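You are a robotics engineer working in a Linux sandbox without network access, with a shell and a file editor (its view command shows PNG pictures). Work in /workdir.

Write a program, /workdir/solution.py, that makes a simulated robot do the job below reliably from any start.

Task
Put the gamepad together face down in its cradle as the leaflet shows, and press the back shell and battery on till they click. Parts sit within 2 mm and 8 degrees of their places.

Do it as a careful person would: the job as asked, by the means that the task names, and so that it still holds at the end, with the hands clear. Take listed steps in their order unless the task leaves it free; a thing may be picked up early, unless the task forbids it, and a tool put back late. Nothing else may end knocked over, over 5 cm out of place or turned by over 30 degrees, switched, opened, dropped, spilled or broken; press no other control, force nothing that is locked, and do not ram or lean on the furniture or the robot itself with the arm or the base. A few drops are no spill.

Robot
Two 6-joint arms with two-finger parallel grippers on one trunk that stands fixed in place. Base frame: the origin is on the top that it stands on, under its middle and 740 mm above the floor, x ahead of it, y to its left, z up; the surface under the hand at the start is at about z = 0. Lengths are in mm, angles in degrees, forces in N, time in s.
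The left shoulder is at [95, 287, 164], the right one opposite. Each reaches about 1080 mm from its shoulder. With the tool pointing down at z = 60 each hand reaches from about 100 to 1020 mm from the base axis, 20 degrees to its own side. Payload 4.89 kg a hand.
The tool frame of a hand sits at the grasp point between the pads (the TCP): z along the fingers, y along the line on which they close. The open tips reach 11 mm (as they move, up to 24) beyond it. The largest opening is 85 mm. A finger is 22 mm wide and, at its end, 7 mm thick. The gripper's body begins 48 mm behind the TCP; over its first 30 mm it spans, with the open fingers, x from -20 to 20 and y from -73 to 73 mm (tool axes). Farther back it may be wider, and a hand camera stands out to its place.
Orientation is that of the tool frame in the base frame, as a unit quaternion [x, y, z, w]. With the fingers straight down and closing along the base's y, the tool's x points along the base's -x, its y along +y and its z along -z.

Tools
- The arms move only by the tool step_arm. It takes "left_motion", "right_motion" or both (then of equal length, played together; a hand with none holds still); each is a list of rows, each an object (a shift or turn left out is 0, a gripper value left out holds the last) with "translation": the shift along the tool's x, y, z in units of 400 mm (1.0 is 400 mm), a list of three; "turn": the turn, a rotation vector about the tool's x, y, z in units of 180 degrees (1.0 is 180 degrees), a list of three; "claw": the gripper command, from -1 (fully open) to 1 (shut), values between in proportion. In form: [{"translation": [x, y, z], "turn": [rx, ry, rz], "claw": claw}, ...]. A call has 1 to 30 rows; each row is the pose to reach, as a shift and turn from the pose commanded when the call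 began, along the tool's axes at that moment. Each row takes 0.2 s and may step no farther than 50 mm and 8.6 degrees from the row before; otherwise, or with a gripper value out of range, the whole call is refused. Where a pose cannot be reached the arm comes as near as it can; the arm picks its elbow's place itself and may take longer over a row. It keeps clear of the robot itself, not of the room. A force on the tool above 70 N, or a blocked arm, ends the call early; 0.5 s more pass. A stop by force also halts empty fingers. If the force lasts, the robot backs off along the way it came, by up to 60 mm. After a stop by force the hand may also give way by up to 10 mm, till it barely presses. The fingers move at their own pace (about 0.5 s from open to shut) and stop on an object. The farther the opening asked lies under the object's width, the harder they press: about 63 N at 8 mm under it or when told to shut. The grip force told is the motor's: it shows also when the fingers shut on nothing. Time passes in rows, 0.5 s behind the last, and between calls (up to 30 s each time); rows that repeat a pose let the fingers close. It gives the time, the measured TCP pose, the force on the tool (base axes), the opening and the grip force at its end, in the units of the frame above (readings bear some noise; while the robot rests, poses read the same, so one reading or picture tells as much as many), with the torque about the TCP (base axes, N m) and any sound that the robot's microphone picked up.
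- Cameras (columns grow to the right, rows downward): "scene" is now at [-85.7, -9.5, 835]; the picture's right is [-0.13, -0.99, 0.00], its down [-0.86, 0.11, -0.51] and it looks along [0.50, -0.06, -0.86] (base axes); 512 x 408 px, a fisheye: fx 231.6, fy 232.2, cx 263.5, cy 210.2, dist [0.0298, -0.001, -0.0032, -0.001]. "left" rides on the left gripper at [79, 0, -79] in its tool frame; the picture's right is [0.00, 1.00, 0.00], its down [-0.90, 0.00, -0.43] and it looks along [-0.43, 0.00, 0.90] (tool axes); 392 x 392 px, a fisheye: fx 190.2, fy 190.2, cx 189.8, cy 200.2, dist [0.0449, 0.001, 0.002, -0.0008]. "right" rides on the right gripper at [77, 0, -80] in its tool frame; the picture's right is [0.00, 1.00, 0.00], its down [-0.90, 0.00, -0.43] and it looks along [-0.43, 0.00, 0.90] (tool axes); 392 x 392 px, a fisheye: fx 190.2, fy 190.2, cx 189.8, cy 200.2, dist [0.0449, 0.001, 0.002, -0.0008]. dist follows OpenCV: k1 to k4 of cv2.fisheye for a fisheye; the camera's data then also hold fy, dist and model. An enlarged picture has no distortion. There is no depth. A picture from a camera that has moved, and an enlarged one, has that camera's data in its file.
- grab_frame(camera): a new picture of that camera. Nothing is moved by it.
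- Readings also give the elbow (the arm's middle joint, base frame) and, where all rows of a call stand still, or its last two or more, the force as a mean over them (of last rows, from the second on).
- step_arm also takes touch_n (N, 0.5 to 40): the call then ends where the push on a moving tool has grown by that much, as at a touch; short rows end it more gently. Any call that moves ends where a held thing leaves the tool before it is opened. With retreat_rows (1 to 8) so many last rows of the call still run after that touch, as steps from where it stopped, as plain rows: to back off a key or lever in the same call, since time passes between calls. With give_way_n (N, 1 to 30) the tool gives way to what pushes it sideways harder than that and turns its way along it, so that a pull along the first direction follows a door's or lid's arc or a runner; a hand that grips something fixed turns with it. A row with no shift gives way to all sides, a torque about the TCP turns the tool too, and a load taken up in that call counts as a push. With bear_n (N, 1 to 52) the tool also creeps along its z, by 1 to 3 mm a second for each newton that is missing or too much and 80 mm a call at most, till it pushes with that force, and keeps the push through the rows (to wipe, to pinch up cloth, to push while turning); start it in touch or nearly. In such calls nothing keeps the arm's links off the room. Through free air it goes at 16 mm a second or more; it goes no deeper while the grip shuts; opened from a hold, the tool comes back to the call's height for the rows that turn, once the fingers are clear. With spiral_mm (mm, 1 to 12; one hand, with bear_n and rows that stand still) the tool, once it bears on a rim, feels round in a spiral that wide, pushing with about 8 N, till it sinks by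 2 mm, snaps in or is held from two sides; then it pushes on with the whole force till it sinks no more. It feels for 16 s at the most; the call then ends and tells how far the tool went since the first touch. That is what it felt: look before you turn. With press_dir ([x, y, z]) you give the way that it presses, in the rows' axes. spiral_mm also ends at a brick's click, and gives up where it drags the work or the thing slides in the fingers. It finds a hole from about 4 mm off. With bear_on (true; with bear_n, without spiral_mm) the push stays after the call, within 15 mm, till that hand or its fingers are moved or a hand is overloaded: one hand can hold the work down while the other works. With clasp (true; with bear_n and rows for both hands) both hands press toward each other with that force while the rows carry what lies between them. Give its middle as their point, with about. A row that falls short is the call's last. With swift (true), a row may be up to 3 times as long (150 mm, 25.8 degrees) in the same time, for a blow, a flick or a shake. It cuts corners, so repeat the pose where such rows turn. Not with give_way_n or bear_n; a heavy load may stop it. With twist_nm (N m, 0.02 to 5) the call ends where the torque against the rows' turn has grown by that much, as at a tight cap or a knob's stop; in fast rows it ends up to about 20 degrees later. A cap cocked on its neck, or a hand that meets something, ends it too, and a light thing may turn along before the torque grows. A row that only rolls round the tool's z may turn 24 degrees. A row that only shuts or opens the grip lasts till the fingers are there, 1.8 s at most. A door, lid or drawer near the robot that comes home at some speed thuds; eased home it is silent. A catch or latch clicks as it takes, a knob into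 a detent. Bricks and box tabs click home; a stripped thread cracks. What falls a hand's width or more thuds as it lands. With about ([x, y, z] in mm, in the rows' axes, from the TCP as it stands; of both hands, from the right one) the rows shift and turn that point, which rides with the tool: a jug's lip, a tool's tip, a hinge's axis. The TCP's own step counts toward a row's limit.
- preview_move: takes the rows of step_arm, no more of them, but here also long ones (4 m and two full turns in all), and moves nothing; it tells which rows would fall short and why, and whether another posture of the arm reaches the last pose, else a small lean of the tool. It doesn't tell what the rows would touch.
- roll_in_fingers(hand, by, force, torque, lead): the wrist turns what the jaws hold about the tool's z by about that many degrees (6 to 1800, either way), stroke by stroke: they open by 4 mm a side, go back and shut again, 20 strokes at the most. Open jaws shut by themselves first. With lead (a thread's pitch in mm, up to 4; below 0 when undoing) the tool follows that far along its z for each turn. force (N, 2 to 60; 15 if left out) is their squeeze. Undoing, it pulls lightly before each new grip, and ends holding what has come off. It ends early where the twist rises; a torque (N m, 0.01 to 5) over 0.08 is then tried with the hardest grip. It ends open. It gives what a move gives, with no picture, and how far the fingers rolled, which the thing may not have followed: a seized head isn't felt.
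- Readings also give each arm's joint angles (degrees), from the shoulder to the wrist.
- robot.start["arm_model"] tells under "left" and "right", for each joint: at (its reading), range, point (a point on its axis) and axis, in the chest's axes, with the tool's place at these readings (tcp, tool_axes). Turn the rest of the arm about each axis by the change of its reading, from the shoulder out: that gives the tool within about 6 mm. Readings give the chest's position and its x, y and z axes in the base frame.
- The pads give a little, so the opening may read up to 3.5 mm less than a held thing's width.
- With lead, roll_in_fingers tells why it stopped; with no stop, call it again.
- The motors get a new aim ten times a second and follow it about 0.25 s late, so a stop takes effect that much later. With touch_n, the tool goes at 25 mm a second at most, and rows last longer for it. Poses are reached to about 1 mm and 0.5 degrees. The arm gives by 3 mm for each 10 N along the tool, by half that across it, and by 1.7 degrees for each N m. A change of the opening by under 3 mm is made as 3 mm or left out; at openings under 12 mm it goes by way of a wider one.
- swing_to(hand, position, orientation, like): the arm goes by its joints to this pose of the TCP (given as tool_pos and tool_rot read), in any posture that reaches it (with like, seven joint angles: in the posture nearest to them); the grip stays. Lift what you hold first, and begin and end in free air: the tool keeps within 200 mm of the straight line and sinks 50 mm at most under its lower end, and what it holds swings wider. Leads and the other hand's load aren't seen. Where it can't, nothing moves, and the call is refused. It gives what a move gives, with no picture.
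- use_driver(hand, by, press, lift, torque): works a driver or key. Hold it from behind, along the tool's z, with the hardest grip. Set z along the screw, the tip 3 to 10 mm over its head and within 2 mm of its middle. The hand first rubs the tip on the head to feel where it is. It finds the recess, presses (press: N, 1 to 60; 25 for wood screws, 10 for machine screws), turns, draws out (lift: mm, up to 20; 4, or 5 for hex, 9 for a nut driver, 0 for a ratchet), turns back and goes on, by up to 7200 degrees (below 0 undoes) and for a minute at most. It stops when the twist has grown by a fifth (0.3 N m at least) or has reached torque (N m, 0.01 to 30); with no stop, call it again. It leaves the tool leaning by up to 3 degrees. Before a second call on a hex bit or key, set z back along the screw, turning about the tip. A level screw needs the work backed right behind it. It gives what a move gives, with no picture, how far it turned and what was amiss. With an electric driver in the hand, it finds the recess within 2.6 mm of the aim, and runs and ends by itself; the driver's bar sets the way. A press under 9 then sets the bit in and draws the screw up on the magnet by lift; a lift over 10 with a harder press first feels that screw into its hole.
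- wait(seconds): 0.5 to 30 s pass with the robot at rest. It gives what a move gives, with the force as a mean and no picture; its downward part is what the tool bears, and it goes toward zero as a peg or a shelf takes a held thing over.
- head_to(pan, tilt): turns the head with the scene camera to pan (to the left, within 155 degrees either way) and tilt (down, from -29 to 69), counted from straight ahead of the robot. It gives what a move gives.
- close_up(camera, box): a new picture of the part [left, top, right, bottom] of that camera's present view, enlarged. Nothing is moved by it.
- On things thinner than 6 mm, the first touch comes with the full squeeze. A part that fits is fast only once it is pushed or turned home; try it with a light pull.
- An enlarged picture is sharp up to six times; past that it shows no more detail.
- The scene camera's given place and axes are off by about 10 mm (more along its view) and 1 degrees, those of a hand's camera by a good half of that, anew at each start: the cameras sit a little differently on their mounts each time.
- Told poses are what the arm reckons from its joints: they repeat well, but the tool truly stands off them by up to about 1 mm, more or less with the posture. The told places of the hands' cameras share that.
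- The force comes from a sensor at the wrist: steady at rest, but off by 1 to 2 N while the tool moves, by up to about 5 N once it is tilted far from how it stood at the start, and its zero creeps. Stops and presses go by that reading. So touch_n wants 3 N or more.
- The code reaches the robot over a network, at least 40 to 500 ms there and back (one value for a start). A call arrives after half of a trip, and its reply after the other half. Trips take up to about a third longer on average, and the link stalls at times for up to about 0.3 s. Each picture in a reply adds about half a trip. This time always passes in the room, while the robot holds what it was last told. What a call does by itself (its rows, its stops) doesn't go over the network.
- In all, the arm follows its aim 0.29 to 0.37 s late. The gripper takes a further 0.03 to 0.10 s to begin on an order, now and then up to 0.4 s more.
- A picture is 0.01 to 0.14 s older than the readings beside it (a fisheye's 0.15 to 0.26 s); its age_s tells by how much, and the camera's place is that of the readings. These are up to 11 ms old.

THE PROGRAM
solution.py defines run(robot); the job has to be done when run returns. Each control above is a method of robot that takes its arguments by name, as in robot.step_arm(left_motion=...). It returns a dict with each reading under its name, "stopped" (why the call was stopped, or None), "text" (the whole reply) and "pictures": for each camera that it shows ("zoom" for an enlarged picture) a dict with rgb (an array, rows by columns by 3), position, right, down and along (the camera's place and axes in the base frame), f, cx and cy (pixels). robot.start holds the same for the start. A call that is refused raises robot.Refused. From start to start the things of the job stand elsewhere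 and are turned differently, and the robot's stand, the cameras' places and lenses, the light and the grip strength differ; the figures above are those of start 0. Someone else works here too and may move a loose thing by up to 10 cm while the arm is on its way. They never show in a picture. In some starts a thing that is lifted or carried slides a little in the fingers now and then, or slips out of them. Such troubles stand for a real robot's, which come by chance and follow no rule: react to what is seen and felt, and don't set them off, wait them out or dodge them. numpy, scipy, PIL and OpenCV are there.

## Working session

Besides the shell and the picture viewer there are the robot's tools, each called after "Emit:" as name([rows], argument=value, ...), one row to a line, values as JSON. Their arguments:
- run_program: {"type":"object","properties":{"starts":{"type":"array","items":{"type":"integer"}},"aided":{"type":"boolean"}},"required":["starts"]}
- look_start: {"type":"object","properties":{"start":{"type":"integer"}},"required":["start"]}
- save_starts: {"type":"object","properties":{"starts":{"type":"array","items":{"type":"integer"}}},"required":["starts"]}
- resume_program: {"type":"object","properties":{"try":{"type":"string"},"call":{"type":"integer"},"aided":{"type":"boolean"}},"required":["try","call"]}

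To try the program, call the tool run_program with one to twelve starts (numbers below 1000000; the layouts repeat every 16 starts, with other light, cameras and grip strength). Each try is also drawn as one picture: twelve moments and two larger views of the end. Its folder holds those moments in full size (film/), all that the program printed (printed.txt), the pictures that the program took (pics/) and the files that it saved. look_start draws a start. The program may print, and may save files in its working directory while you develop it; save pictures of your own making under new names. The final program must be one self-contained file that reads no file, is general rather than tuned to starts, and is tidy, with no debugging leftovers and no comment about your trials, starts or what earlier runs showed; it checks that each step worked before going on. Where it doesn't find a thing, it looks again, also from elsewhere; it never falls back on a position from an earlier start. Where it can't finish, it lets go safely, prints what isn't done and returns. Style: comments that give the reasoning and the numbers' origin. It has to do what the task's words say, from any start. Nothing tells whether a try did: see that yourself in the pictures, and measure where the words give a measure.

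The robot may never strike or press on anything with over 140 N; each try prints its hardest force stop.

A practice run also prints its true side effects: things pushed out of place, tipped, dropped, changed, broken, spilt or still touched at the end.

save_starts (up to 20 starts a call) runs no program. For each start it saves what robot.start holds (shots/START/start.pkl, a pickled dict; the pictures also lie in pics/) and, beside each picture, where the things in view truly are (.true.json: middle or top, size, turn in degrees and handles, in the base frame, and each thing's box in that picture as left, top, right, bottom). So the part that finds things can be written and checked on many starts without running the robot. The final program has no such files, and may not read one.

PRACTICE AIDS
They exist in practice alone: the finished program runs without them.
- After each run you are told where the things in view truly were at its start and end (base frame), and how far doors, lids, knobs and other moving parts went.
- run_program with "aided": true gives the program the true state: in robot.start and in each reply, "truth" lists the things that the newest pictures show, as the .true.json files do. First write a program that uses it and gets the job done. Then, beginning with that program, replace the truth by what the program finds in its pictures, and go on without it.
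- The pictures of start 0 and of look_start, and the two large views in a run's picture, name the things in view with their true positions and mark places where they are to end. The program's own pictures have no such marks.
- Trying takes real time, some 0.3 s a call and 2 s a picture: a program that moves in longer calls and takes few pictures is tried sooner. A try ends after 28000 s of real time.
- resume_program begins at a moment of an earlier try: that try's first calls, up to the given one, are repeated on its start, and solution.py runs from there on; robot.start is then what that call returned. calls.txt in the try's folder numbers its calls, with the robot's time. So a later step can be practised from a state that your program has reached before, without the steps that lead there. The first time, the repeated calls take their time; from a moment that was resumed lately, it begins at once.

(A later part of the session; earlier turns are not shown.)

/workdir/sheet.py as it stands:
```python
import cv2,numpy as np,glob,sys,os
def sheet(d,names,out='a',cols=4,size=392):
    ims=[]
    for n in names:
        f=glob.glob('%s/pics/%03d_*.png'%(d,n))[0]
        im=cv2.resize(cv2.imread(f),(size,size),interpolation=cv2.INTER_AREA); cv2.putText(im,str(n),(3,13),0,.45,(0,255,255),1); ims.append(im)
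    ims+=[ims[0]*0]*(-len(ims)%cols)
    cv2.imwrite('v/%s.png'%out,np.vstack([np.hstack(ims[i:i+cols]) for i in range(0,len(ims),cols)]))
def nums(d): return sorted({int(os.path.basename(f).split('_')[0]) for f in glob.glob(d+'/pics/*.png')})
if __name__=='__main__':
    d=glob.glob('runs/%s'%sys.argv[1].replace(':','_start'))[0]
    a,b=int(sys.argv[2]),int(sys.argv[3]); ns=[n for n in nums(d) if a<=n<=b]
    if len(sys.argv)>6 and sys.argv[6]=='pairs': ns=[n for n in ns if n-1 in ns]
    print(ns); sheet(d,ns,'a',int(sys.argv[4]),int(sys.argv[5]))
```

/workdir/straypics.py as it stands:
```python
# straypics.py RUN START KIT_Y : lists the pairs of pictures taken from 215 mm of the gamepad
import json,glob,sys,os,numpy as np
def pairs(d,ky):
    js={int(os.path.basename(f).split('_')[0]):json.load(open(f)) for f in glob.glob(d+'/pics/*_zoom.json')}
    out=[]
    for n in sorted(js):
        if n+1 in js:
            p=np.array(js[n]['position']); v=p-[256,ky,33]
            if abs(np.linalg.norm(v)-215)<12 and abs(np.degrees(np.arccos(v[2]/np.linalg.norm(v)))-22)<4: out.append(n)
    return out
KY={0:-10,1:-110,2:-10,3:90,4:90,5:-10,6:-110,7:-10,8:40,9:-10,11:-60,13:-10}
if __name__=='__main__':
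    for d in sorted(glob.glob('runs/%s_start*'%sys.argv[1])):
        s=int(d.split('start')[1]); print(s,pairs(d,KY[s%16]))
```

Emit:
run_program(starts=[520010,520012,520014,520015,731018,731020,731022,731023,845000,845003,845013,845017])

```text
start 520010: the program ran to its end; ended at 948 s after 658 calls; force stops 0; side effects: none; picture: runs/099_start520010/film.png
truly, at the start (base frame, mm): gamepad face shell middle [390.0, 195.0, 26.0], turned -90.0 degrees; cross key middle [49.0, 129.0, 6.0], turned 137.0 degrees; orange gamepad button middle [95.0, 139.0, 6.0], turned -143.0 degrees; green gamepad button middle [301.0, 240.0, 16.0], turned 36.0 degrees; pink gamepad button middle [177.0, 10.0, 6.0], turned -2.0 degrees; blue gamepad button middle [86.0, 70.0, 6.0], turned -99.0 degrees; white gamepad button middle [112.0, 4.0, 6.0], turned -1.0 degrees; menu key strip middle [331.0, 298.0, 6.0], turned 175.0 degrees; shoulder key middle [149.0, 232.0, 5.0], turned -2.0 degrees; shoulder key middle [64.0, 195.0, 5.0], turned -139.0 degrees; small vibration motor middle [231.0, 121.0, 19.0], turned 39.0 degrees; small vibration motor middle [265.0, 245.0, 19.0], turned 0.0 degrees; rubber contact pad middle [228.0, -145.0, 21.0], turned -90.0 degrees; rubber contact pad middle [228.0, -210.0, 21.0], turned -90.0 degrees; gamepad circuit board middle [300.0, -210.0, 23.0], turned -90.0 degrees; gamepad back shell middle [395.0, -210.0, 19.0], turned -90.0 degrees
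truly, at the end (base frame, mm): gamepad face shell middle [256.0, -10.0, 33.0], turned -90.0 degrees; orange gamepad button middle [275.0, 38.0, 26.0], turned -149.0 degrees; green gamepad button middle [262.0, 51.0, 26.0], turned -56.0 degrees; pink gamepad button middle [250.0, 38.0, 26.0], turned 90.0 degrees; blue gamepad button middle [262.0, 26.0, 26.0], turned 55.0 degrees; white gamepad button middle [274.0, -10.0, 26.0], turned -92.0 degrees; menu key strip middle [253.0, -10.0, 34.0], turned 89.0 degrees; shoulder key middle [293.0, 30.0, 30.0], turned -90.0 degrees; shoulder key middle [293.0, -50.0, 30.0], turned -89.0 degrees; small vibration motor middle [230.0, 43.0, 34.0], turned -67.0 degrees; small vibration motor middle [230.0, -63.0, 34.0], turned 134.0 degrees; rubber contact pad middle [262.0, -58.0, 35.0], turned -90.0 degrees; rubber contact pad middle [262.0, 38.0, 35.0], turned 89.0 degrees; gamepad circuit board middle [263.0, -10.0, 42.0], turned -89.0 degrees; gamepad back shell middle [256.0, -10.0, 42.0], turned -90.0 degrees; clip-on battery middle [268.0, -10.0, 55.0], turned 90.0 degrees
The gamepad is put together; the back shell and the battery have clicked.

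start 520012: the program ran to its end; ended at 2218 s after 1237 calls; force stops 0; side effects: none; picture: runs/099_start520012/film.png
truly, at the start (base frame, mm): gamepad face shell middle [390.0, 195.0, 26.0], turned -90.0 degrees; cross key middle [118.0, 284.0, 6.0], turned 53.0 degrees; orange gamepad button middle [155.0, 156.0, 6.0], turned 11.0 degrees; green gamepad button middle [289.0, 255.0, 16.0], turned -98.0 degrees; blue gamepad button middle [175.0, -16.0, 6.0], turned 118.0 degrees; white gamepad button middle [181.0, 230.0, 7.0], turned -105.0 degrees; shoulder key middle [361.0, 307.0, 9.0], turned -101.0 degrees; small vibration motor middle [263.0, 312.0, 7.0], turned 1.0 degrees; small vibration motor middle [216.0, 138.0, 19.0], turned -55.0 degrees; rubber contact pad middle [228.0, -145.0, 21.0], turned -90.0 degrees; rubber contact pad middle [228.0, -210.0, 21.0], turned -90.0 degrees; gamepad circuit board middle [300.0, -210.0, 23.0], turned -90.0 degrees; gamepad back shell middle [395.0, -210.0, 19.0], turned -90.0 degrees; clip-on battery middle [392.0, 31.0, 17.0], turned -86.0 degrees; gamepad leaflet middle [599.0, -105.0, 133.0], turned -86.0 degrees; fuses case middle [667.0, 342.0, 32.0], turned -92.0 degrees
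truly, at the end (base frame, mm): gamepad face shell middle [256.0, -10.0, 33.0], turned -90.0 degrees; cross key middle [262.0, -58.0, 26.0], turned 90.0 degrees; orange gamepad button middle [275.0, 38.0, 26.0], turned -52.0 degrees; green gamepad button middle [262.0, 51.0, 26.0], turned -78.0 degrees; blue gamepad button middle [262.0, 26.0, 26.0], turned 133.0 degrees; white gamepad button middle [274.0, -10.0, 26.0], turned -173.0 degrees; shoulder key middle [293.0, -50.0, 30.0], turned -89.0 degrees; shoulder key middle [293.0, 30.0, 30.0], turned -90.0 degrees; small vibration motor middle [230.0, -63.0, 34.0], turned 94.0 degrees; small vibration motor middle [230.0, 43.0, 34.0], turned -145.0 degrees; rubber contact pad middle [262.0, -58.0, 35.0], turned 89.0 degrees; gamepad circuit board middle [263.0, -10.0, 41.0], turned -90.0 degrees; gamepad back shell middle [256.0, -10.0, 42.0], turned -90.0 degrees; clip-on battery middle [268.0, -10.0, 55.0], turned -90.0 degrees; gamepad kit board middle [320.0, -10.0, 10.0], turned -90.0 degrees; gamepad cradle middle [255.0, -10.0, 20.0], turned -90.0 degrees
green button: the green button is no longer where it was seen
shoulder key: it is no longer seen in its seat
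The gamepad is put together; the back shell and the battery have clicked.

start 520014: the program ran to its end; ended at 2256 s after 1120 calls; force stops 0; side effects: none; picture: runs/099_start520014/film.png
truly, at the start (base frame, mm): gamepad face shell middle [397.0, 56.0, 26.0], turned -85.0 degrees; cross key middle [337.0, 168.0, 16.0], turned -61.0 degrees; orange gamepad button middle [175.0, 73.0, 6.0], turned -94.0 degrees; green gamepad button middle [145.0, 137.0, 6.0], turned -4.0 degrees; blue gamepad button middle [219.0, 154.0, 16.0], turned -174.0 degrees; white gamepad button middle [82.0, 31.0, 6.0], turned -128.0 degrees; menu key strip middle [133.0, -166.0, 6.0], turned 31.0 degrees; shoulder key middle [79.0, -134.0, 5.0], turned -34.0 degrees; shoulder key middle [124.0, 205.0, 5.0], turned 156.0 degrees; small vibration motor middle [312.0, 121.0, 19.0], turned 168.0 degrees; small vibration motor middle [225.0, 60.0, 19.0], turned 102.0 degrees; rubber contact pad middle [228.0, -245.0, 21.0], turned -90.0 degrees; rubber contact pad middle [228.0, -310.0, 21.0], turned -90.0 degrees; gamepad circuit board middle [300.0, -310.0, 23.0], turned -90.0 degrees; gamepad back shell middle [405.0, -247.0, 19.0], turned 109.0 degrees; clip-on battery middle [430.0, -74.0, 17.0], turned -74.0 degrees
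truly, at the end (base frame, mm): gamepad face shell middle [256.0, -110.0, 33.0], turned -90.0 degrees; cross key middle [262.0, -158.0, 26.0], turned -89.0 degrees; orange gamepad button middle [275.0, -62.0, 26.0], turned 174.0 degrees; green gamepad button middle [262.0, -50.0, 26.0], turned -124.0 degrees; blue gamepad button middle [262.0, -75.0, 26.0], turned -113.0 degrees; menu key strip middle [253.0, -110.0, 27.0], turned -90.0 degrees; shoulder key middle [293.0, -150.0, 30.0], turned -90.0 degrees; small vibration motor middle [229.0, -163.0, 34.0], turned 138.0 degrees; small vibration motor middle [229.0, -57.0, 34.0], turned 103.0 degrees; rubber contact pad middle [262.0, -158.0, 35.0], turned -180.0 degrees; rubber contact pad middle [262.0, -62.0, 35.0], turned 91.0 degrees; gamepad circuit board middle [263.0, -110.0, 41.0], turned -90.0 degrees; gamepad back shell middle [256.0, -110.0, 42.0], turned -90.0 degrees; clip-on battery middle [268.0, -110.0, 55.0], turned 90.0 degrees; gamepad kit board middle [320.0, -110.0, 10.0], turned -90.0 degrees; gamepad cradle middle [255.0, -110.0, 20.0], turned -90.0 degrees
menu strip: the menu strip is no longer where it was seen
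The gamepad is put together; the back shell and the battery have clicked.

start 520015: the program ran to its end; ended at 1255 s after 782 calls; force stops 0; side effects: none; picture: runs/099_start520015/film.png
truly, at the start (base frame, mm): gamepad face shell middle [386.0, 123.0, 26.0], turned 94.0 degrees; cross key middle [244.0, 308.0, 6.0], turned -146.0 degrees; pink gamepad button middle [176.0, 95.0, 6.0], turned 140.0 degrees; blue gamepad button middle [358.0, 318.0, 6.0], turned -150.0 degrees; white gamepad button middle [291.0, 132.0, 16.0], turned -132.0 degrees; shoulder key middle [181.0, 166.0, 6.0], turned 91.0 degrees; small vibration motor middle [322.0, 245.0, 19.0], turned -19.0 degrees; small vibration motor middle [295.0, 285.0, 19.0], turned 53.0 degrees; rubber contact pad middle [228.0, -145.0, 21.0], turned -90.0 degrees; rubber contact pad middle [228.0, -210.0, 21.0], turned -90.0 degrees; gamepad circuit board middle [300.0, -210.0, 23.0], turned -90.0 degrees; gamepad back shell middle [395.0, -210.0, 19.0], turned -90.0 degrees; clip-on battery middle [370.0, -34.0, 17.0], turned -108.0 degrees; fuses case middle [667.0, 342.0, 32.0], turned -92.0 degrees; gamepad leaflet middle [610.0, 33.0, 133.0], turned -89.0 degrees; springs case middle [660.0, 510.0, 32.0], turned -87.0 degrees
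truly, at the end (base frame, mm): gamepad face shell middle [256.0, -10.0, 33.0], turned -90.0 degrees; blue gamepad button middle [261.0, 26.0, 26.0], turned 119.0 degrees; white gamepad button middle [274.0, -10.0, 26.0], turned -133.0 degrees; shoulder key middle [293.0, -49.0, 30.0], turned -90.0 degrees; shoulder key middle [293.0, 30.0, 30.0], turned -90.0 degrees; small vibration motor middle [229.0, 44.0, 34.0], turned -124.0 degrees; small vibration motor middle [230.0, -63.0, 34.0], turned -97.0 degrees; gamepad back shell middle [256.0, -10.0, 42.0], turned -90.0 degrees; clip-on battery middle [268.0, -10.0, 55.0], turned -90.0 degrees; gamepad kit board middle [320.0, -10.0, 10.0], turned -90.0 degrees; gamepad cradle middle [255.0, -10.0, 20.0], turned -90.0 degrees; gamepad leaflet middle [610.0, 33.0, 133.0], turned -89.0 degrees
cross key: as the cross key sits in the fingers, they have no room at its seat
The gamepad is put together; the back shell and the battery have clicked.

start 731018: the program ran to its end; ended at 1872 s after 1985 calls; force stops 0; side effects: none; picture: runs/099_start731018/film.png
truly, at the start (base frame, mm): gamepad face shell middle [390.0, 195.0, 26.0], turned -90.0 degrees; cross key middle [49.0, 129.0, 6.0], turned 137.0 degrees; green gamepad button middle [301.0, 240.0, 16.0], turned 36.0 degrees; menu key strip middle [331.0, 298.0, 6.0], turned 175.0 degrees; small vibration motor middle [265.0, 245.0, 19.0], turned 0.0 degrees; rubber contact pad middle [228.0, -145.0, 21.0], turned -90.0 degrees; rubber contact pad middle [228.0, -210.0, 21.0], turned -90.0 degrees; gamepad circuit board middle [300.0, -210.0, 23.0], turned -90.0 degrees; gamepad back shell middle [395.0, -210.0, 19.0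], turned -90.0 degrees; clip-on battery middle [405.0, 42.0, 17.0], turned 51.0 degrees; fuses case middle [667.0, 342.0, 32.0], turned -92.0 degrees; springs case middle [660.0, 510.0, 32.0], turned -87.0 degrees; gamepad leaflet middle [588.0, 25.0, 133.0], turned -85.0 degrees; hinges case middle [657.0, -515.0, 32.0], turned -95.0 degrees; duster middle [299.0, 435.0, 23.0], its own corners [[287.0, 523.0, 25.0], [280.0, 437.0, 5.0], [260.0, 379.0, 10.0], [378.0, 436.0, 6.0]], 19% lying open; rag tub middle [290.0, 435.0, 20.0], turned -90.0 degrees
truly, at the end (base frame, mm): gamepad face shell middle [256.0, -10.0, 33.0], turned -90.0 degrees; cross key middle [262.0, -59.0, 26.0], turned 180.0 degrees; orange gamepad button middle [274.0, 37.0, 26.0], turned -170.0 degrees; green gamepad button middle [262.0, 50.0, 26.0], turned 124.0 degrees; pink gamepad button middle [250.0, 38.0, 26.0], turned -94.0 degrees; blue gamepad button middle [262.0, 25.0, 26.0], turned 79.0 degrees; white gamepad button middle [274.0, -10.0, 26.0], turned -137.0 degrees; menu key strip middle [252.0, -11.0, 27.0], turned 90.0 degrees; shoulder key middle [292.0, 29.0, 30.0], turned -90.0 degrees; shoulder key middle [293.0, -50.0, 30.0], turned -90.0 degrees; small vibration motor middle [229.0, 43.0, 34.0], turned -51.0 degrees; small vibration motor middle [230.0, -63.0, 34.0], turned 75.0 degrees; rubber contact pad middle [228.0, -145.0, 21.0], turned -90.0 degrees; rubber contact pad middle [228.0, -210.0, 21.0], turned -90.0 degrees; gamepad circuit board middle [300.0, -210.0, 23.0], turned -90.0 degrees; gamepad back shell middle [395.0, -210.0, 19.0], turned -90.0 degrees
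green button: the green button is not held as meant
cross key: as the cross key sits in the fingers, they have no room at its seat
Stopped: the contact pad is not to be found. Not done: contact pad, contact pad, circuit board, back shell, battery.

start 731020: the program ran to its end; ended at 2347 s after 1476 calls; force stops 0; side effects: none; picture: runs/099_start731020/film.png
truly, at the start (base frame, mm): gamepad face shell middle [390.0, 195.0, 26.0], turned -90.0 degrees; orange gamepad button middle [155.0, 156.0, 6.0], turned 11.0 degrees; green gamepad button middle [289.0, 255.0, 16.0], turned -98.0 degrees; blue gamepad button middle [175.0, -16.0, 6.0], turned 118.0 degrees; white gamepad button middle [182.0, 230.0, 7.0], turned -105.0 degrees; menu key strip middle [113.0, 229.0, 6.0], turned -18.0 degrees; shoulder key middle [361.0, 307.0, 9.0], turned -101.0 degrees; small vibration motor middle [263.0, 312.0, 7.0], turned 1.0 degrees; small vibration motor middle [216.0, 138.0, 19.0], turned -55.0 degrees; rubber contact pad middle [228.0, -145.0, 21.0], turned -90.0 degrees; rubber contact pad middle [228.0, -210.0, 21.0], turned -90.0 degrees; gamepad circuit board middle [300.0, -210.0, 23.0], turned -90.0 degrees; gamepad back shell middle [395.0, -210.0, 19.0], turned -90.0 degrees; clip-on battery middle [392.0, 31.0, 17.0], turned -86.0 degrees; gamepad leaflet middle [599.0, -105.0, 133.0], turned -86.0 degrees; springs case middle [660.0, 510.0, 32.0], turned -87.0 degrees
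truly, at the end (base frame, mm): gamepad face shell middle [255.0, -11.0, 33.0], turned -90.0 degrees; cross key middle [261.0, -58.0, 26.0], turned -180.0 degrees; orange gamepad button middle [273.0, 37.0, 26.0], turned -61.0 degrees; green gamepad button middle [261.0, 49.0, 26.0], turned -44.0 degrees; pink gamepad button middle [249.0, 38.0, 26.0], turned 71.0 degrees; blue gamepad button middle [261.0, 25.0, 26.0], turned 111.0 degrees; white gamepad button middle [272.0, -10.0, 31.0], turned -73.0 degrees; menu key strip middle [252.0, -11.0, 27.0], turned -90.0 degrees; shoulder key middle [292.0, -51.0, 30.0], turned -90.0 degrees; shoulder key middle [292.0, 29.0, 30.0], turned -90.0 degrees; small vibration motor middle [228.0, -64.0, 34.0], turned 77.0 degrees; small vibration motor middle [228.0, 42.0, 34.0], turned 95.0 degrees; rubber contact pad middle [228.0, -145.0, 21.0], turned -90.0 degrees; rubber contact pad middle [228.0, -210.0, 21.0], turned -90.0 degrees; gamepad circuit board middle [300.0, -210.0, 23.0], turned -90.0 degrees; gamepad back shell middle [395.0, -210.0, 19.0], turned -90.0 degrees
white button: it is no longer seen in its seat
Stopped: the white button is not to be found. Not done: contact pad, contact pad, circuit board, back shell, battery.
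The hand could not withdraw: no way for the right arm.

start 731022: the program ran to its end; ended at 1622 s after 1051 calls; force stops 0; side effects: none; picture: runs/099_start731022/film.png
truly, at the start (base frame, mm): gamepad face shell middle [397.0, 56.0, 26.0], turned -85.0 degrees; cross key middle [337.0, 168.0, 16.0], turned -61.0 degrees; small vibration motor middle [312.0, 121.0, 19.0], turned 168.0 degrees; rubber contact pad middle [228.0, -245.0, 21.0], turned -90.0 degrees; rubber contact pad middle [228.0, -310.0, 21.0], turned -90.0 degrees; gamepad circuit board middle [300.0, -310.0, 23.0], turned -90.0 degrees; gamepad back shell middle [405.0, -247.0, 19.0], turned 109.0 degrees; clip-on battery middle [430.0, -74.0, 17.0], turned -74.0 degrees; fuses case middle [667.0, 242.0, 32.0], turned -92.0 degrees; springs case middle [660.0, 410.0, 32.0], turned -87.0 degrees; gamepad leaflet middle [601.0, -125.0, 133.0], turned -95.0 degrees; hinges case middle [657.0, -615.0, 32.0], turned -95.0 degrees; duster middle [298.0, 335.0, 23.0], its own corners [[287.0, 423.0, 25.0], [280.0, 337.0, 5.0], [260.0, 279.0, 10.0], [378.0, 336.0, 6.0]], 19% lying open
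truly, at the end (base frame, mm): gamepad face shell middle [256.0, -110.0, 33.0], turned -90.0 degrees; cross key middle [262.0, -158.0, 26.0], turned 91.0 degrees; shoulder key middle [293.0, -150.0, 30.0], turned -91.0 degrees; small vibration motor middle [230.0, -163.0, 34.0], turned 48.0 degrees; gamepad back shell middle [256.0, -110.0, 42.0], turned -90.0 degrees; clip-on battery middle [268.0, -110.0, 55.0], turned -90.0 degrees; gamepad kit board middle [320.0, -110.0, 10.0], turned -90.0 degrees; gamepad cradle middle [255.0, -110.0, 20.0], turned -90.0 degrees; gamepad leaflet middle [601.0, -125.0, 133.0], turned -95.0 degrees; duster middle [298.0, 335.0, 23.0], its own corners [[287.0, 423.0, 25.0], [280.0, 337.0, 5.0], [260.0, 279.0, 10.0], [378.0, 336.0, 6.0]], 19% lying open; rag tub middle [290.0, 335.0, 20.0], turned -90.0 degrees
green button: stopped in row 4 (right hand): the held thing left the tool; the commanded pose is now the measured one
green button: stopped in row 16 (right hand): the held thing left the tool; the commanded pose is now the measured one
green button: stopped in row 4 (right hand): the held thing left the tool; the commanded pose is now the measured one
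cross key: as the cross key sits in the fingers, they have no room at its seat
The gamepad is put together; the back shell and the battery have clicked.

start 731023: the program ran to its end; ended at 1456 s after 804 calls; force stops 0; side effects: none; picture: runs/099_start731023/film.png
truly, at the start (base frame, mm): gamepad face shell middle [386.0, 123.0, 26.0], turned 94.0 degrees; cross key middle [244.0, 308.0, 6.0], turned -146.0 degrees; pink gamepad button middle [176.0, 95.0, 6.0], turned 140.0 degrees; blue gamepad button middle [358.0, 318.0, 6.0], turned -150.0 degrees; white gamepad button middle [291.0, 132.0, 16.0], turned -132.0 degrees; shoulder key middle [181.0, 166.0, 6.0], turned 91.0 degrees; shoulder key middle [114.0, -68.0, 5.0], turned 112.0 degrees; small vibration motor middle [322.0, 245.0, 19.0], turned -19.0 degrees; small vibration motor middle [295.0, 285.0, 19.0], turned 53.0 degrees; rubber contact pad middle [228.0, -145.0, 21.0], turned -90.0 degrees; rubber contact pad middle [228.0, -210.0, 21.0], turned -90.0 degrees; gamepad circuit board middle [300.0, -210.0, 23.0], turned -90.0 degrees; gamepad back shell middle [395.0, -210.0, 19.0], turned -90.0 degrees; clip-on battery middle [370.0, -34.0, 17.0], turned -108.0 degrees; gamepad leaflet middle [610.0, 33.0, 133.0], turned -89.0 degrees; fuses case middle [667.0, 342.0, 32.0], turned -92.0 degrees
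truly, at the end (base frame, mm): gamepad face shell middle [256.0, -10.0, 33.0], turned -90.0 degrees; cross key middle [262.0, -58.0, 26.0], turned -90.0 degrees; pink gamepad button middle [249.0, 38.0, 26.0], turned 71.0 degrees; blue gamepad button middle [262.0, 26.0, 26.0], turned 123.0 degrees; white gamepad button middle [274.0, -9.0, 26.0], turned -53.0 degrees; shoulder key middle [293.0, -49.0, 30.0], turned -90.0 degrees; shoulder key middle [293.0, 31.0, 30.0], turned -90.0 degrees; small vibration motor middle [230.0, 43.0, 34.0], turned -169.0 degrees; small vibration motor middle [230.0, -62.0, 34.0], turned -21.0 degrees; rubber contact pad middle [262.0, -58.0, 35.0], turned -180.0 degrees; rubber contact pad middle [262.0, 38.0, 35.0], turned 180.0 degrees; gamepad circuit board middle [263.0, -9.0, 41.0], turned -90.0 degrees; gamepad back shell middle [256.0, -10.0, 42.0], turned -90.0 degrees; clip-on battery middle [268.0, -10.0, 55.0], turned -90.0 degrees; gamepad kit board middle [320.0, -10.0, 10.0], turned -90.0 degrees; gamepad cradle middle [255.0, -10.0, 20.0], turned -90.0 degrees
white button: the white button is not held as meant
The gamepad is put together; the back shell and the battery have clicked.

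start 845000: the program ran to its end; ended at 1765 s after 930 calls; force stops 0; side effects: none; picture: runs/099_start845000/film.png
truly, at the start (base frame, mm): gamepad face shell middle [406.0, 223.0, 26.0], turned 80.0 degrees; cross key middle [142.0, 188.0, 6.0], turned 174.0 degrees; green gamepad button middle [174.0, 353.0, 6.0], turned -88.0 degrees; pink gamepad button middle [118.0, 100.0, 6.0], turned -84.0 degrees; blue gamepad button middle [62.0, 63.0, 6.0], turned 133.0 degrees; white gamepad button middle [133.0, 28.0, 6.0], turned -53.0 degrees; menu key strip middle [212.0, 173.0, 16.0], turned 160.0 degrees; shoulder key middle [321.0, 354.0, 5.0], turned 151.0 degrees; shoulder key middle [260.0, 271.0, 15.0], turned -112.0 degrees; small vibration motor middle [273.0, 186.0, 19.0], turned 150.0 degrees; small vibration motor middle [163.0, 243.0, 9.0], turned -174.0 degrees; rubber contact pad middle [228.0, -95.0, 21.0], turned -90.0 degrees; rubber contact pad middle [228.0, -160.0, 21.0], turned -90.0 degrees; gamepad circuit board middle [300.0, -160.0, 23.0], turned -90.0 degrees; gamepad back shell middle [417.0, -103.0, 19.0], turned 93.0 degrees; clip-on battery middle [413.0, 90.0, 17.0], turned 97.0 degrees
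truly, at the end (base frame, mm): gamepad face shell middle [256.0, 41.0, 33.0], turned -90.0 degrees; green gamepad button middle [261.0, 101.0, 26.0], turned 125.0 degrees; menu key strip middle [253.0, 41.0, 27.0], turned -91.0 degrees; shoulder key middle [293.0, 1.0, 30.0], turned -90.0 degrees; shoulder key middle [293.0, 81.0, 30.0], turned -90.0 degrees; small vibration motor middle [229.0, 94.0, 34.0], turned 60.0 degrees; gamepad back shell middle [256.0, 41.0, 42.0], turned -90.0 degrees; clip-on battery middle [268.0, 41.0, 55.0], turned -90.0 degrees; gamepad kit board middle [320.0, 40.0, 10.0], turned -90.0 degrees; gamepad cradle middle [255.0, 40.0, 20.0], turned -90.0 degrees; gamepad leaflet middle [589.0, -22.0, 133.0], turned -87.0 degrees
face shell: stopped in row 7 (right hand): the held thing left the tool; the commanded pose is now the measured one
green button: the fingers met something beside the green button
green button: the fingers met something beside the green button
green button: the fingers met something beside the green button
green button: the fingers met something beside the green button
green button: the fingers met something beside the green button
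cross key: as the cross key sits in the fingers, they have no room at its seat
shoulder key: the shoulder key is not held as meant
The gamepad is put together; the back shell and the battery have clicked.

start 845003: the program ran to its end; ended at 1463 s after 936 calls; force stops 0; side effects: none; picture: runs/099_start845003/film.png
truly, at the start (base frame, mm): gamepad face shell middle [402.0, 126.0, 26.0], turned -79.0 degrees; cross key middle [240.0, 209.0, 16.0], turned -97.0 degrees; orange gamepad button middle [121.0, -68.0, 6.0], turned -82.0 degrees; green gamepad button middle [118.0, 115.0, 6.0], turned 48.0 degrees; pink gamepad button middle [341.0, 268.0, 6.0], turned -57.0 degrees; blue gamepad button middle [176.0, 88.0, 6.0], turned 158.0 degrees; white gamepad button middle [300.0, 70.0, 16.0], turned 65.0 degrees; menu key strip middle [117.0, 214.0, 6.0], turned 104.0 degrees; shoulder key middle [201.0, 264.0, 5.0], turned 30.0 degrees; shoulder key middle [179.0, 215.0, 11.0], turned -2.0 degrees; small vibration motor middle [340.0, 228.0, 19.0], turned -178.0 degrees; small vibration motor middle [155.0, 279.0, 9.0], turned -6.0 degrees; rubber contact pad middle [228.0, -195.0, 21.0], turned -90.0 degrees; rubber contact pad middle [228.0, -260.0, 21.0], turned -90.0 degrees; gamepad circuit board middle [300.0, -260.0, 23.0], turned -90.0 degrees; gamepad back shell middle [395.0, -260.0, 19.0], turned -90.0 degrees
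truly, at the end (base frame, mm): gamepad face shell middle [256.0, -59.0, 33.0], turned -90.0 degrees; cross key middle [262.0, -107.0, 26.0], turned -91.0 degrees; orange gamepad button middle [274.0, -11.0, 26.0], turned -23.0 degrees; green gamepad button middle [261.0, 1.0, 26.0], turned -36.0 degrees; pink gamepad button middle [249.0, -11.0, 26.0], turned 124.0 degrees; blue gamepad button middle [262.0, -24.0, 26.0], turned 172.0 degrees; white gamepad button middle [273.0, -59.0, 26.0], turned -171.0 degrees; menu key strip middle [253.0, -59.0, 27.0], turned -89.0 degrees; shoulder key middle [292.0, -19.0, 30.0], turned -90.0 degrees; shoulder key middle [293.0, -99.0, 30.0], turned -90.0 degrees; small vibration motor middle [229.0, -113.0, 34.0], turned -177.0 degrees; small vibration motor middle [228.0, -7.0, 34.0], turned -169.0 degrees; rubber contact pad middle [262.0, -107.0, 35.0], turned 1.0 degrees; rubber contact pad middle [261.0, -11.0, 35.0], turned 1.0 degrees; gamepad circuit board middle [263.0, -59.0, 41.0], turned -90.0 degrees; gamepad back shell middle [256.0, -59.0, 42.0], turned -89.0 degrees
shoulder key: the shoulder key is no longer where it was seen
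contact pad: stopped in row 4 (right hand): the held thing left the tool; the commanded pose is now the measured one
circuit board: the circuit board is not held as meant
The gamepad is put together; the back shell and the battery have clicked.

start 845013: the program ran to its end; ended at 1187 s after 780 calls; force stops 0; side effects: none; picture: runs/099_start845013/film.png
truly, at the start (base frame, mm): gamepad face shell middle [390.0, 195.0, 26.0], turned -90.0 degrees; cross key middle [140.0, -83.0, 6.0], turned 143.0 degrees; orange gamepad button middle [236.0, 299.0, 7.0], turned -167.0 degrees; pink gamepad button middle [90.0, 187.0, 6.0], turned 180.0 degrees; blue gamepad button middle [277.0, 315.0, 6.0], turned 2.0 degrees; white gamepad button middle [267.0, 189.0, 16.0], turned -114.0 degrees; menu key strip middle [88.0, -26.0, 6.0], turned 118.0 degrees; shoulder key middle [118.0, 86.0, 5.0], turned 2.0 degrees; shoulder key middle [317.0, 127.0, 15.0], turned -103.0 degrees; small vibration motor middle [169.0, 210.0, 7.0], turned -88.0 degrees; small vibration motor middle [234.0, 224.0, 19.0], turned 55.0 degrees; rubber contact pad middle [228.0, -145.0, 21.0], turned -90.0 degrees; rubber contact pad middle [228.0, -210.0, 21.0], turned -90.0 degrees; gamepad circuit board middle [300.0, -210.0, 23.0], turned -90.0 degrees; gamepad back shell middle [395.0, -210.0, 19.0], turned -90.0 degrees; clip-on battery middle [374.0, 70.0, 17.0], turned -83.0 degrees
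truly, at the end (base frame, mm): gamepad face shell middle [256.0, -10.0, 33.0], turned -90.0 degrees; cross key middle [262.0, -58.0, 26.0], turned 0.0 degrees; orange gamepad button middle [274.0, 38.0, 26.0], turned 51.0 degrees; pink gamepad button middle [250.0, 38.0, 26.0], turned -32.0 degrees; blue gamepad button middle [262.0, 25.0, 26.0], turned -79.0 degrees; white gamepad button middle [274.0, -10.0, 26.0], turned 9.0 degrees; menu key strip middle [253.0, -10.0, 27.0], turned 90.0 degrees; shoulder key middle [293.0, -50.0, 30.0], turned -90.0 degrees; shoulder key middle [293.0, 30.0, 30.0], turned -90.0 degrees; small vibration motor middle [230.0, -63.0, 34.0], turned 138.0 degrees; small vibration motor middle [229.0, 43.0, 34.0], turned -36.0 degrees; rubber contact pad middle [262.0, 37.0, 35.0], turned -90.0 degrees; rubber contact pad middle [262.0, -58.0, 35.0], turned -1.0 degrees; gamepad circuit board middle [263.0, -10.0, 41.0], turned -90.0 degrees; gamepad back shell middle [256.0, -10.0, 42.0], turned -90.0 degrees; clip-on battery middle [268.0, -10.0, 55.0], turned -90.0 degrees
cross key: as the cross key sits in the fingers, they have no room at its seat
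The gamepad is put together; the back shell and the battery have clicked.

start 845017: the program ran to its end; ended at 1625 s after 856 calls; force stops 0; side effects: none; picture: runs/099_start845017/film.png
truly, at the start (base frame, mm): gamepad face shell middle [393.0, 176.0, 26.0], turned 89.0 degrees; cross key middle [91.0, 190.0, 6.0], turned -3.0 degrees; orange gamepad button middle [314.0, 236.0, 16.0], turned -147.0 degrees; pink gamepad button middle [309.0, 274.0, 16.0], turned -122.0 degrees; blue gamepad button middle [159.0, 52.0, 6.0], turned 101.0 degrees; shoulder key middle [176.0, 176.0, 5.0], turned 91.0 degrees; shoulder key middle [214.0, 182.0, 15.0], turned -33.0 degrees; rubber contact pad middle [228.0, -145.0, 21.0], turned -90.0 degrees; rubber contact pad middle [228.0, -210.0, 21.0], turned -90.0 degrees; gamepad circuit board middle [300.0, -210.0, 23.0], turned -90.0 degrees; gamepad back shell middle [395.0, -210.0, 19.0], turned -90.0 degrees; clip-on battery middle [371.0, 26.0, 17.0], turned -147.0 degrees; fuses case middle [667.0, 342.0, 32.0], turned -92.0 degrees; springs case middle [660.0, 510.0, 32.0], turned -87.0 degrees; gamepad leaflet middle [597.0, -7.0, 133.0], turned -83.0 degrees; hinges case middle [657.0, -515.0, 32.0], turned -95.0 degrees
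truly, at the end (base frame, mm): gamepad face shell middle [256.0, -9.0, 33.0], turned -90.0 degrees; orange gamepad button middle [274.0, 39.0, 26.0], turned 34.0 degrees; pink gamepad button middle [249.0, 38.0, 26.0], turned -127.0 degrees; shoulder key middle [293.0, -49.0, 30.0], turned -90.0 degrees; gamepad back shell middle [256.0, -9.0, 42.0], turned -90.0 degrees; clip-on battery middle [268.0, -9.0, 55.0], turned -90.0 degrees; gamepad kit board middle [320.0, -10.0, 10.0], turned -90.0 degrees; gamepad cradle middle [255.0, -10.0, 20.0], turned -90.0 degrees; gamepad leaflet middle [597.0, -7.0, 133.0], turned -83.0 degrees
cross key: as the cross key sits in the fingers, they have no room at its seat
motor: stopped in row 5 (right hand): the held thing left the tool; the commanded pose is now the measured one
The gamepad is put together; the back shell and the battery have clicked.
```

```bash
cd /workdir
sed -i 's/^KY=.*/KY={0:-10,1:-110,2:-10,3:90,4:90,5:-10,6:-110,7:-10,8:40,9:-10,10:-10,11:-60,12:-10,13:-10,14:-110,15:-10}/' straypics.py; python3 straypics.py 099; python3 - <<'E'
import sys; sys.path.insert(0,'.')
from sheet import sheet,nums
d='runs/099_start520010'
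ns=nums(d); print(ns[-80:])
E
```

```text
520010 [523, 590, 594, 629]
520012 [855, 859, 1096, 1130, 1134]
520014 [702, 1061, 1096]
520015 [640, 722, 757]
731018 [691]
731020 [995, 999]
731022 [716, 968, 1015]
731023 [670, 737, 772]
845000 [799, 874, 909]
845003 [695, 822, 826, 879]
845013 [629, 715, 750, 754]
845017 [716, 783, 818]
[398, 401, 404, 408, 415, 416, 425, 426, 429, 432, 435, 439, 447, 448, 456, 457, 460, 463, 467, 471, 478, 479, 487, 488, 492, 495, 498, 502, 509, 510, 519, 520, 523, 524, 527, 530, 533, 537, 545, 546, 555, 556, 559, 562, 565, 569, 576, 577, 586, 587, 590, 591, 594, 595, 598, 601, 604, 608, 616, 617, 625, 626, 629, 630, 633, 636, 639, 643, 651, 652, 660, 661, 673, 676, 679, 683, 691, 692, 700, 701]
```

```bash
cd /workdir && python3 - <<'E'
import sys; sys.path.insert(0,'.')
from sheet import sheet,nums
d='runs/099_start520010'
sheet(d,[523,556,587,590,591,594,595,617,626,629,630,652],'a',4,392)
d='runs/099_start731020'
ns=[n for n in nums(d) if n>=995]; print(len(ns),ns)
sheet(d,ns[:12],'b',4,392)
E
```

```text
95 [995, 996, 999, 1000, 1003, 1006, 1009, 1012, 1015, 1023, 1026, 1030, 1038, 1041, 1044, 1047, 1050, 1053, 1056, 1059, 1077, 1080, 1084, 1087, 1090, 1093, 1097, 1100, 1103, 1107, 1110, 1113, 1116, 1119, 1122, 1145, 1148, 1151, 1154, 1157, 1161, 1166, 1170, 1173, 1177, 1181, 1184, 1188, 1191, 1194, 1197, 1206, 1234, 1243, 1246, 1249, 1252, 1255, 1258, 1261, 1265, 1268, 1271, 1283, 1286, 1289, 1292, 1295, 1299, 1327, 1330, 1333, 1337, 1340, 1343, 1346, 1351, 1354, 1357, 1360, 1363, 1366, 1369, 1372, 1375, 1378, 1381, 1384, 1489, 1512, 1520, 1535, 1538, 1541, 1545]
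```

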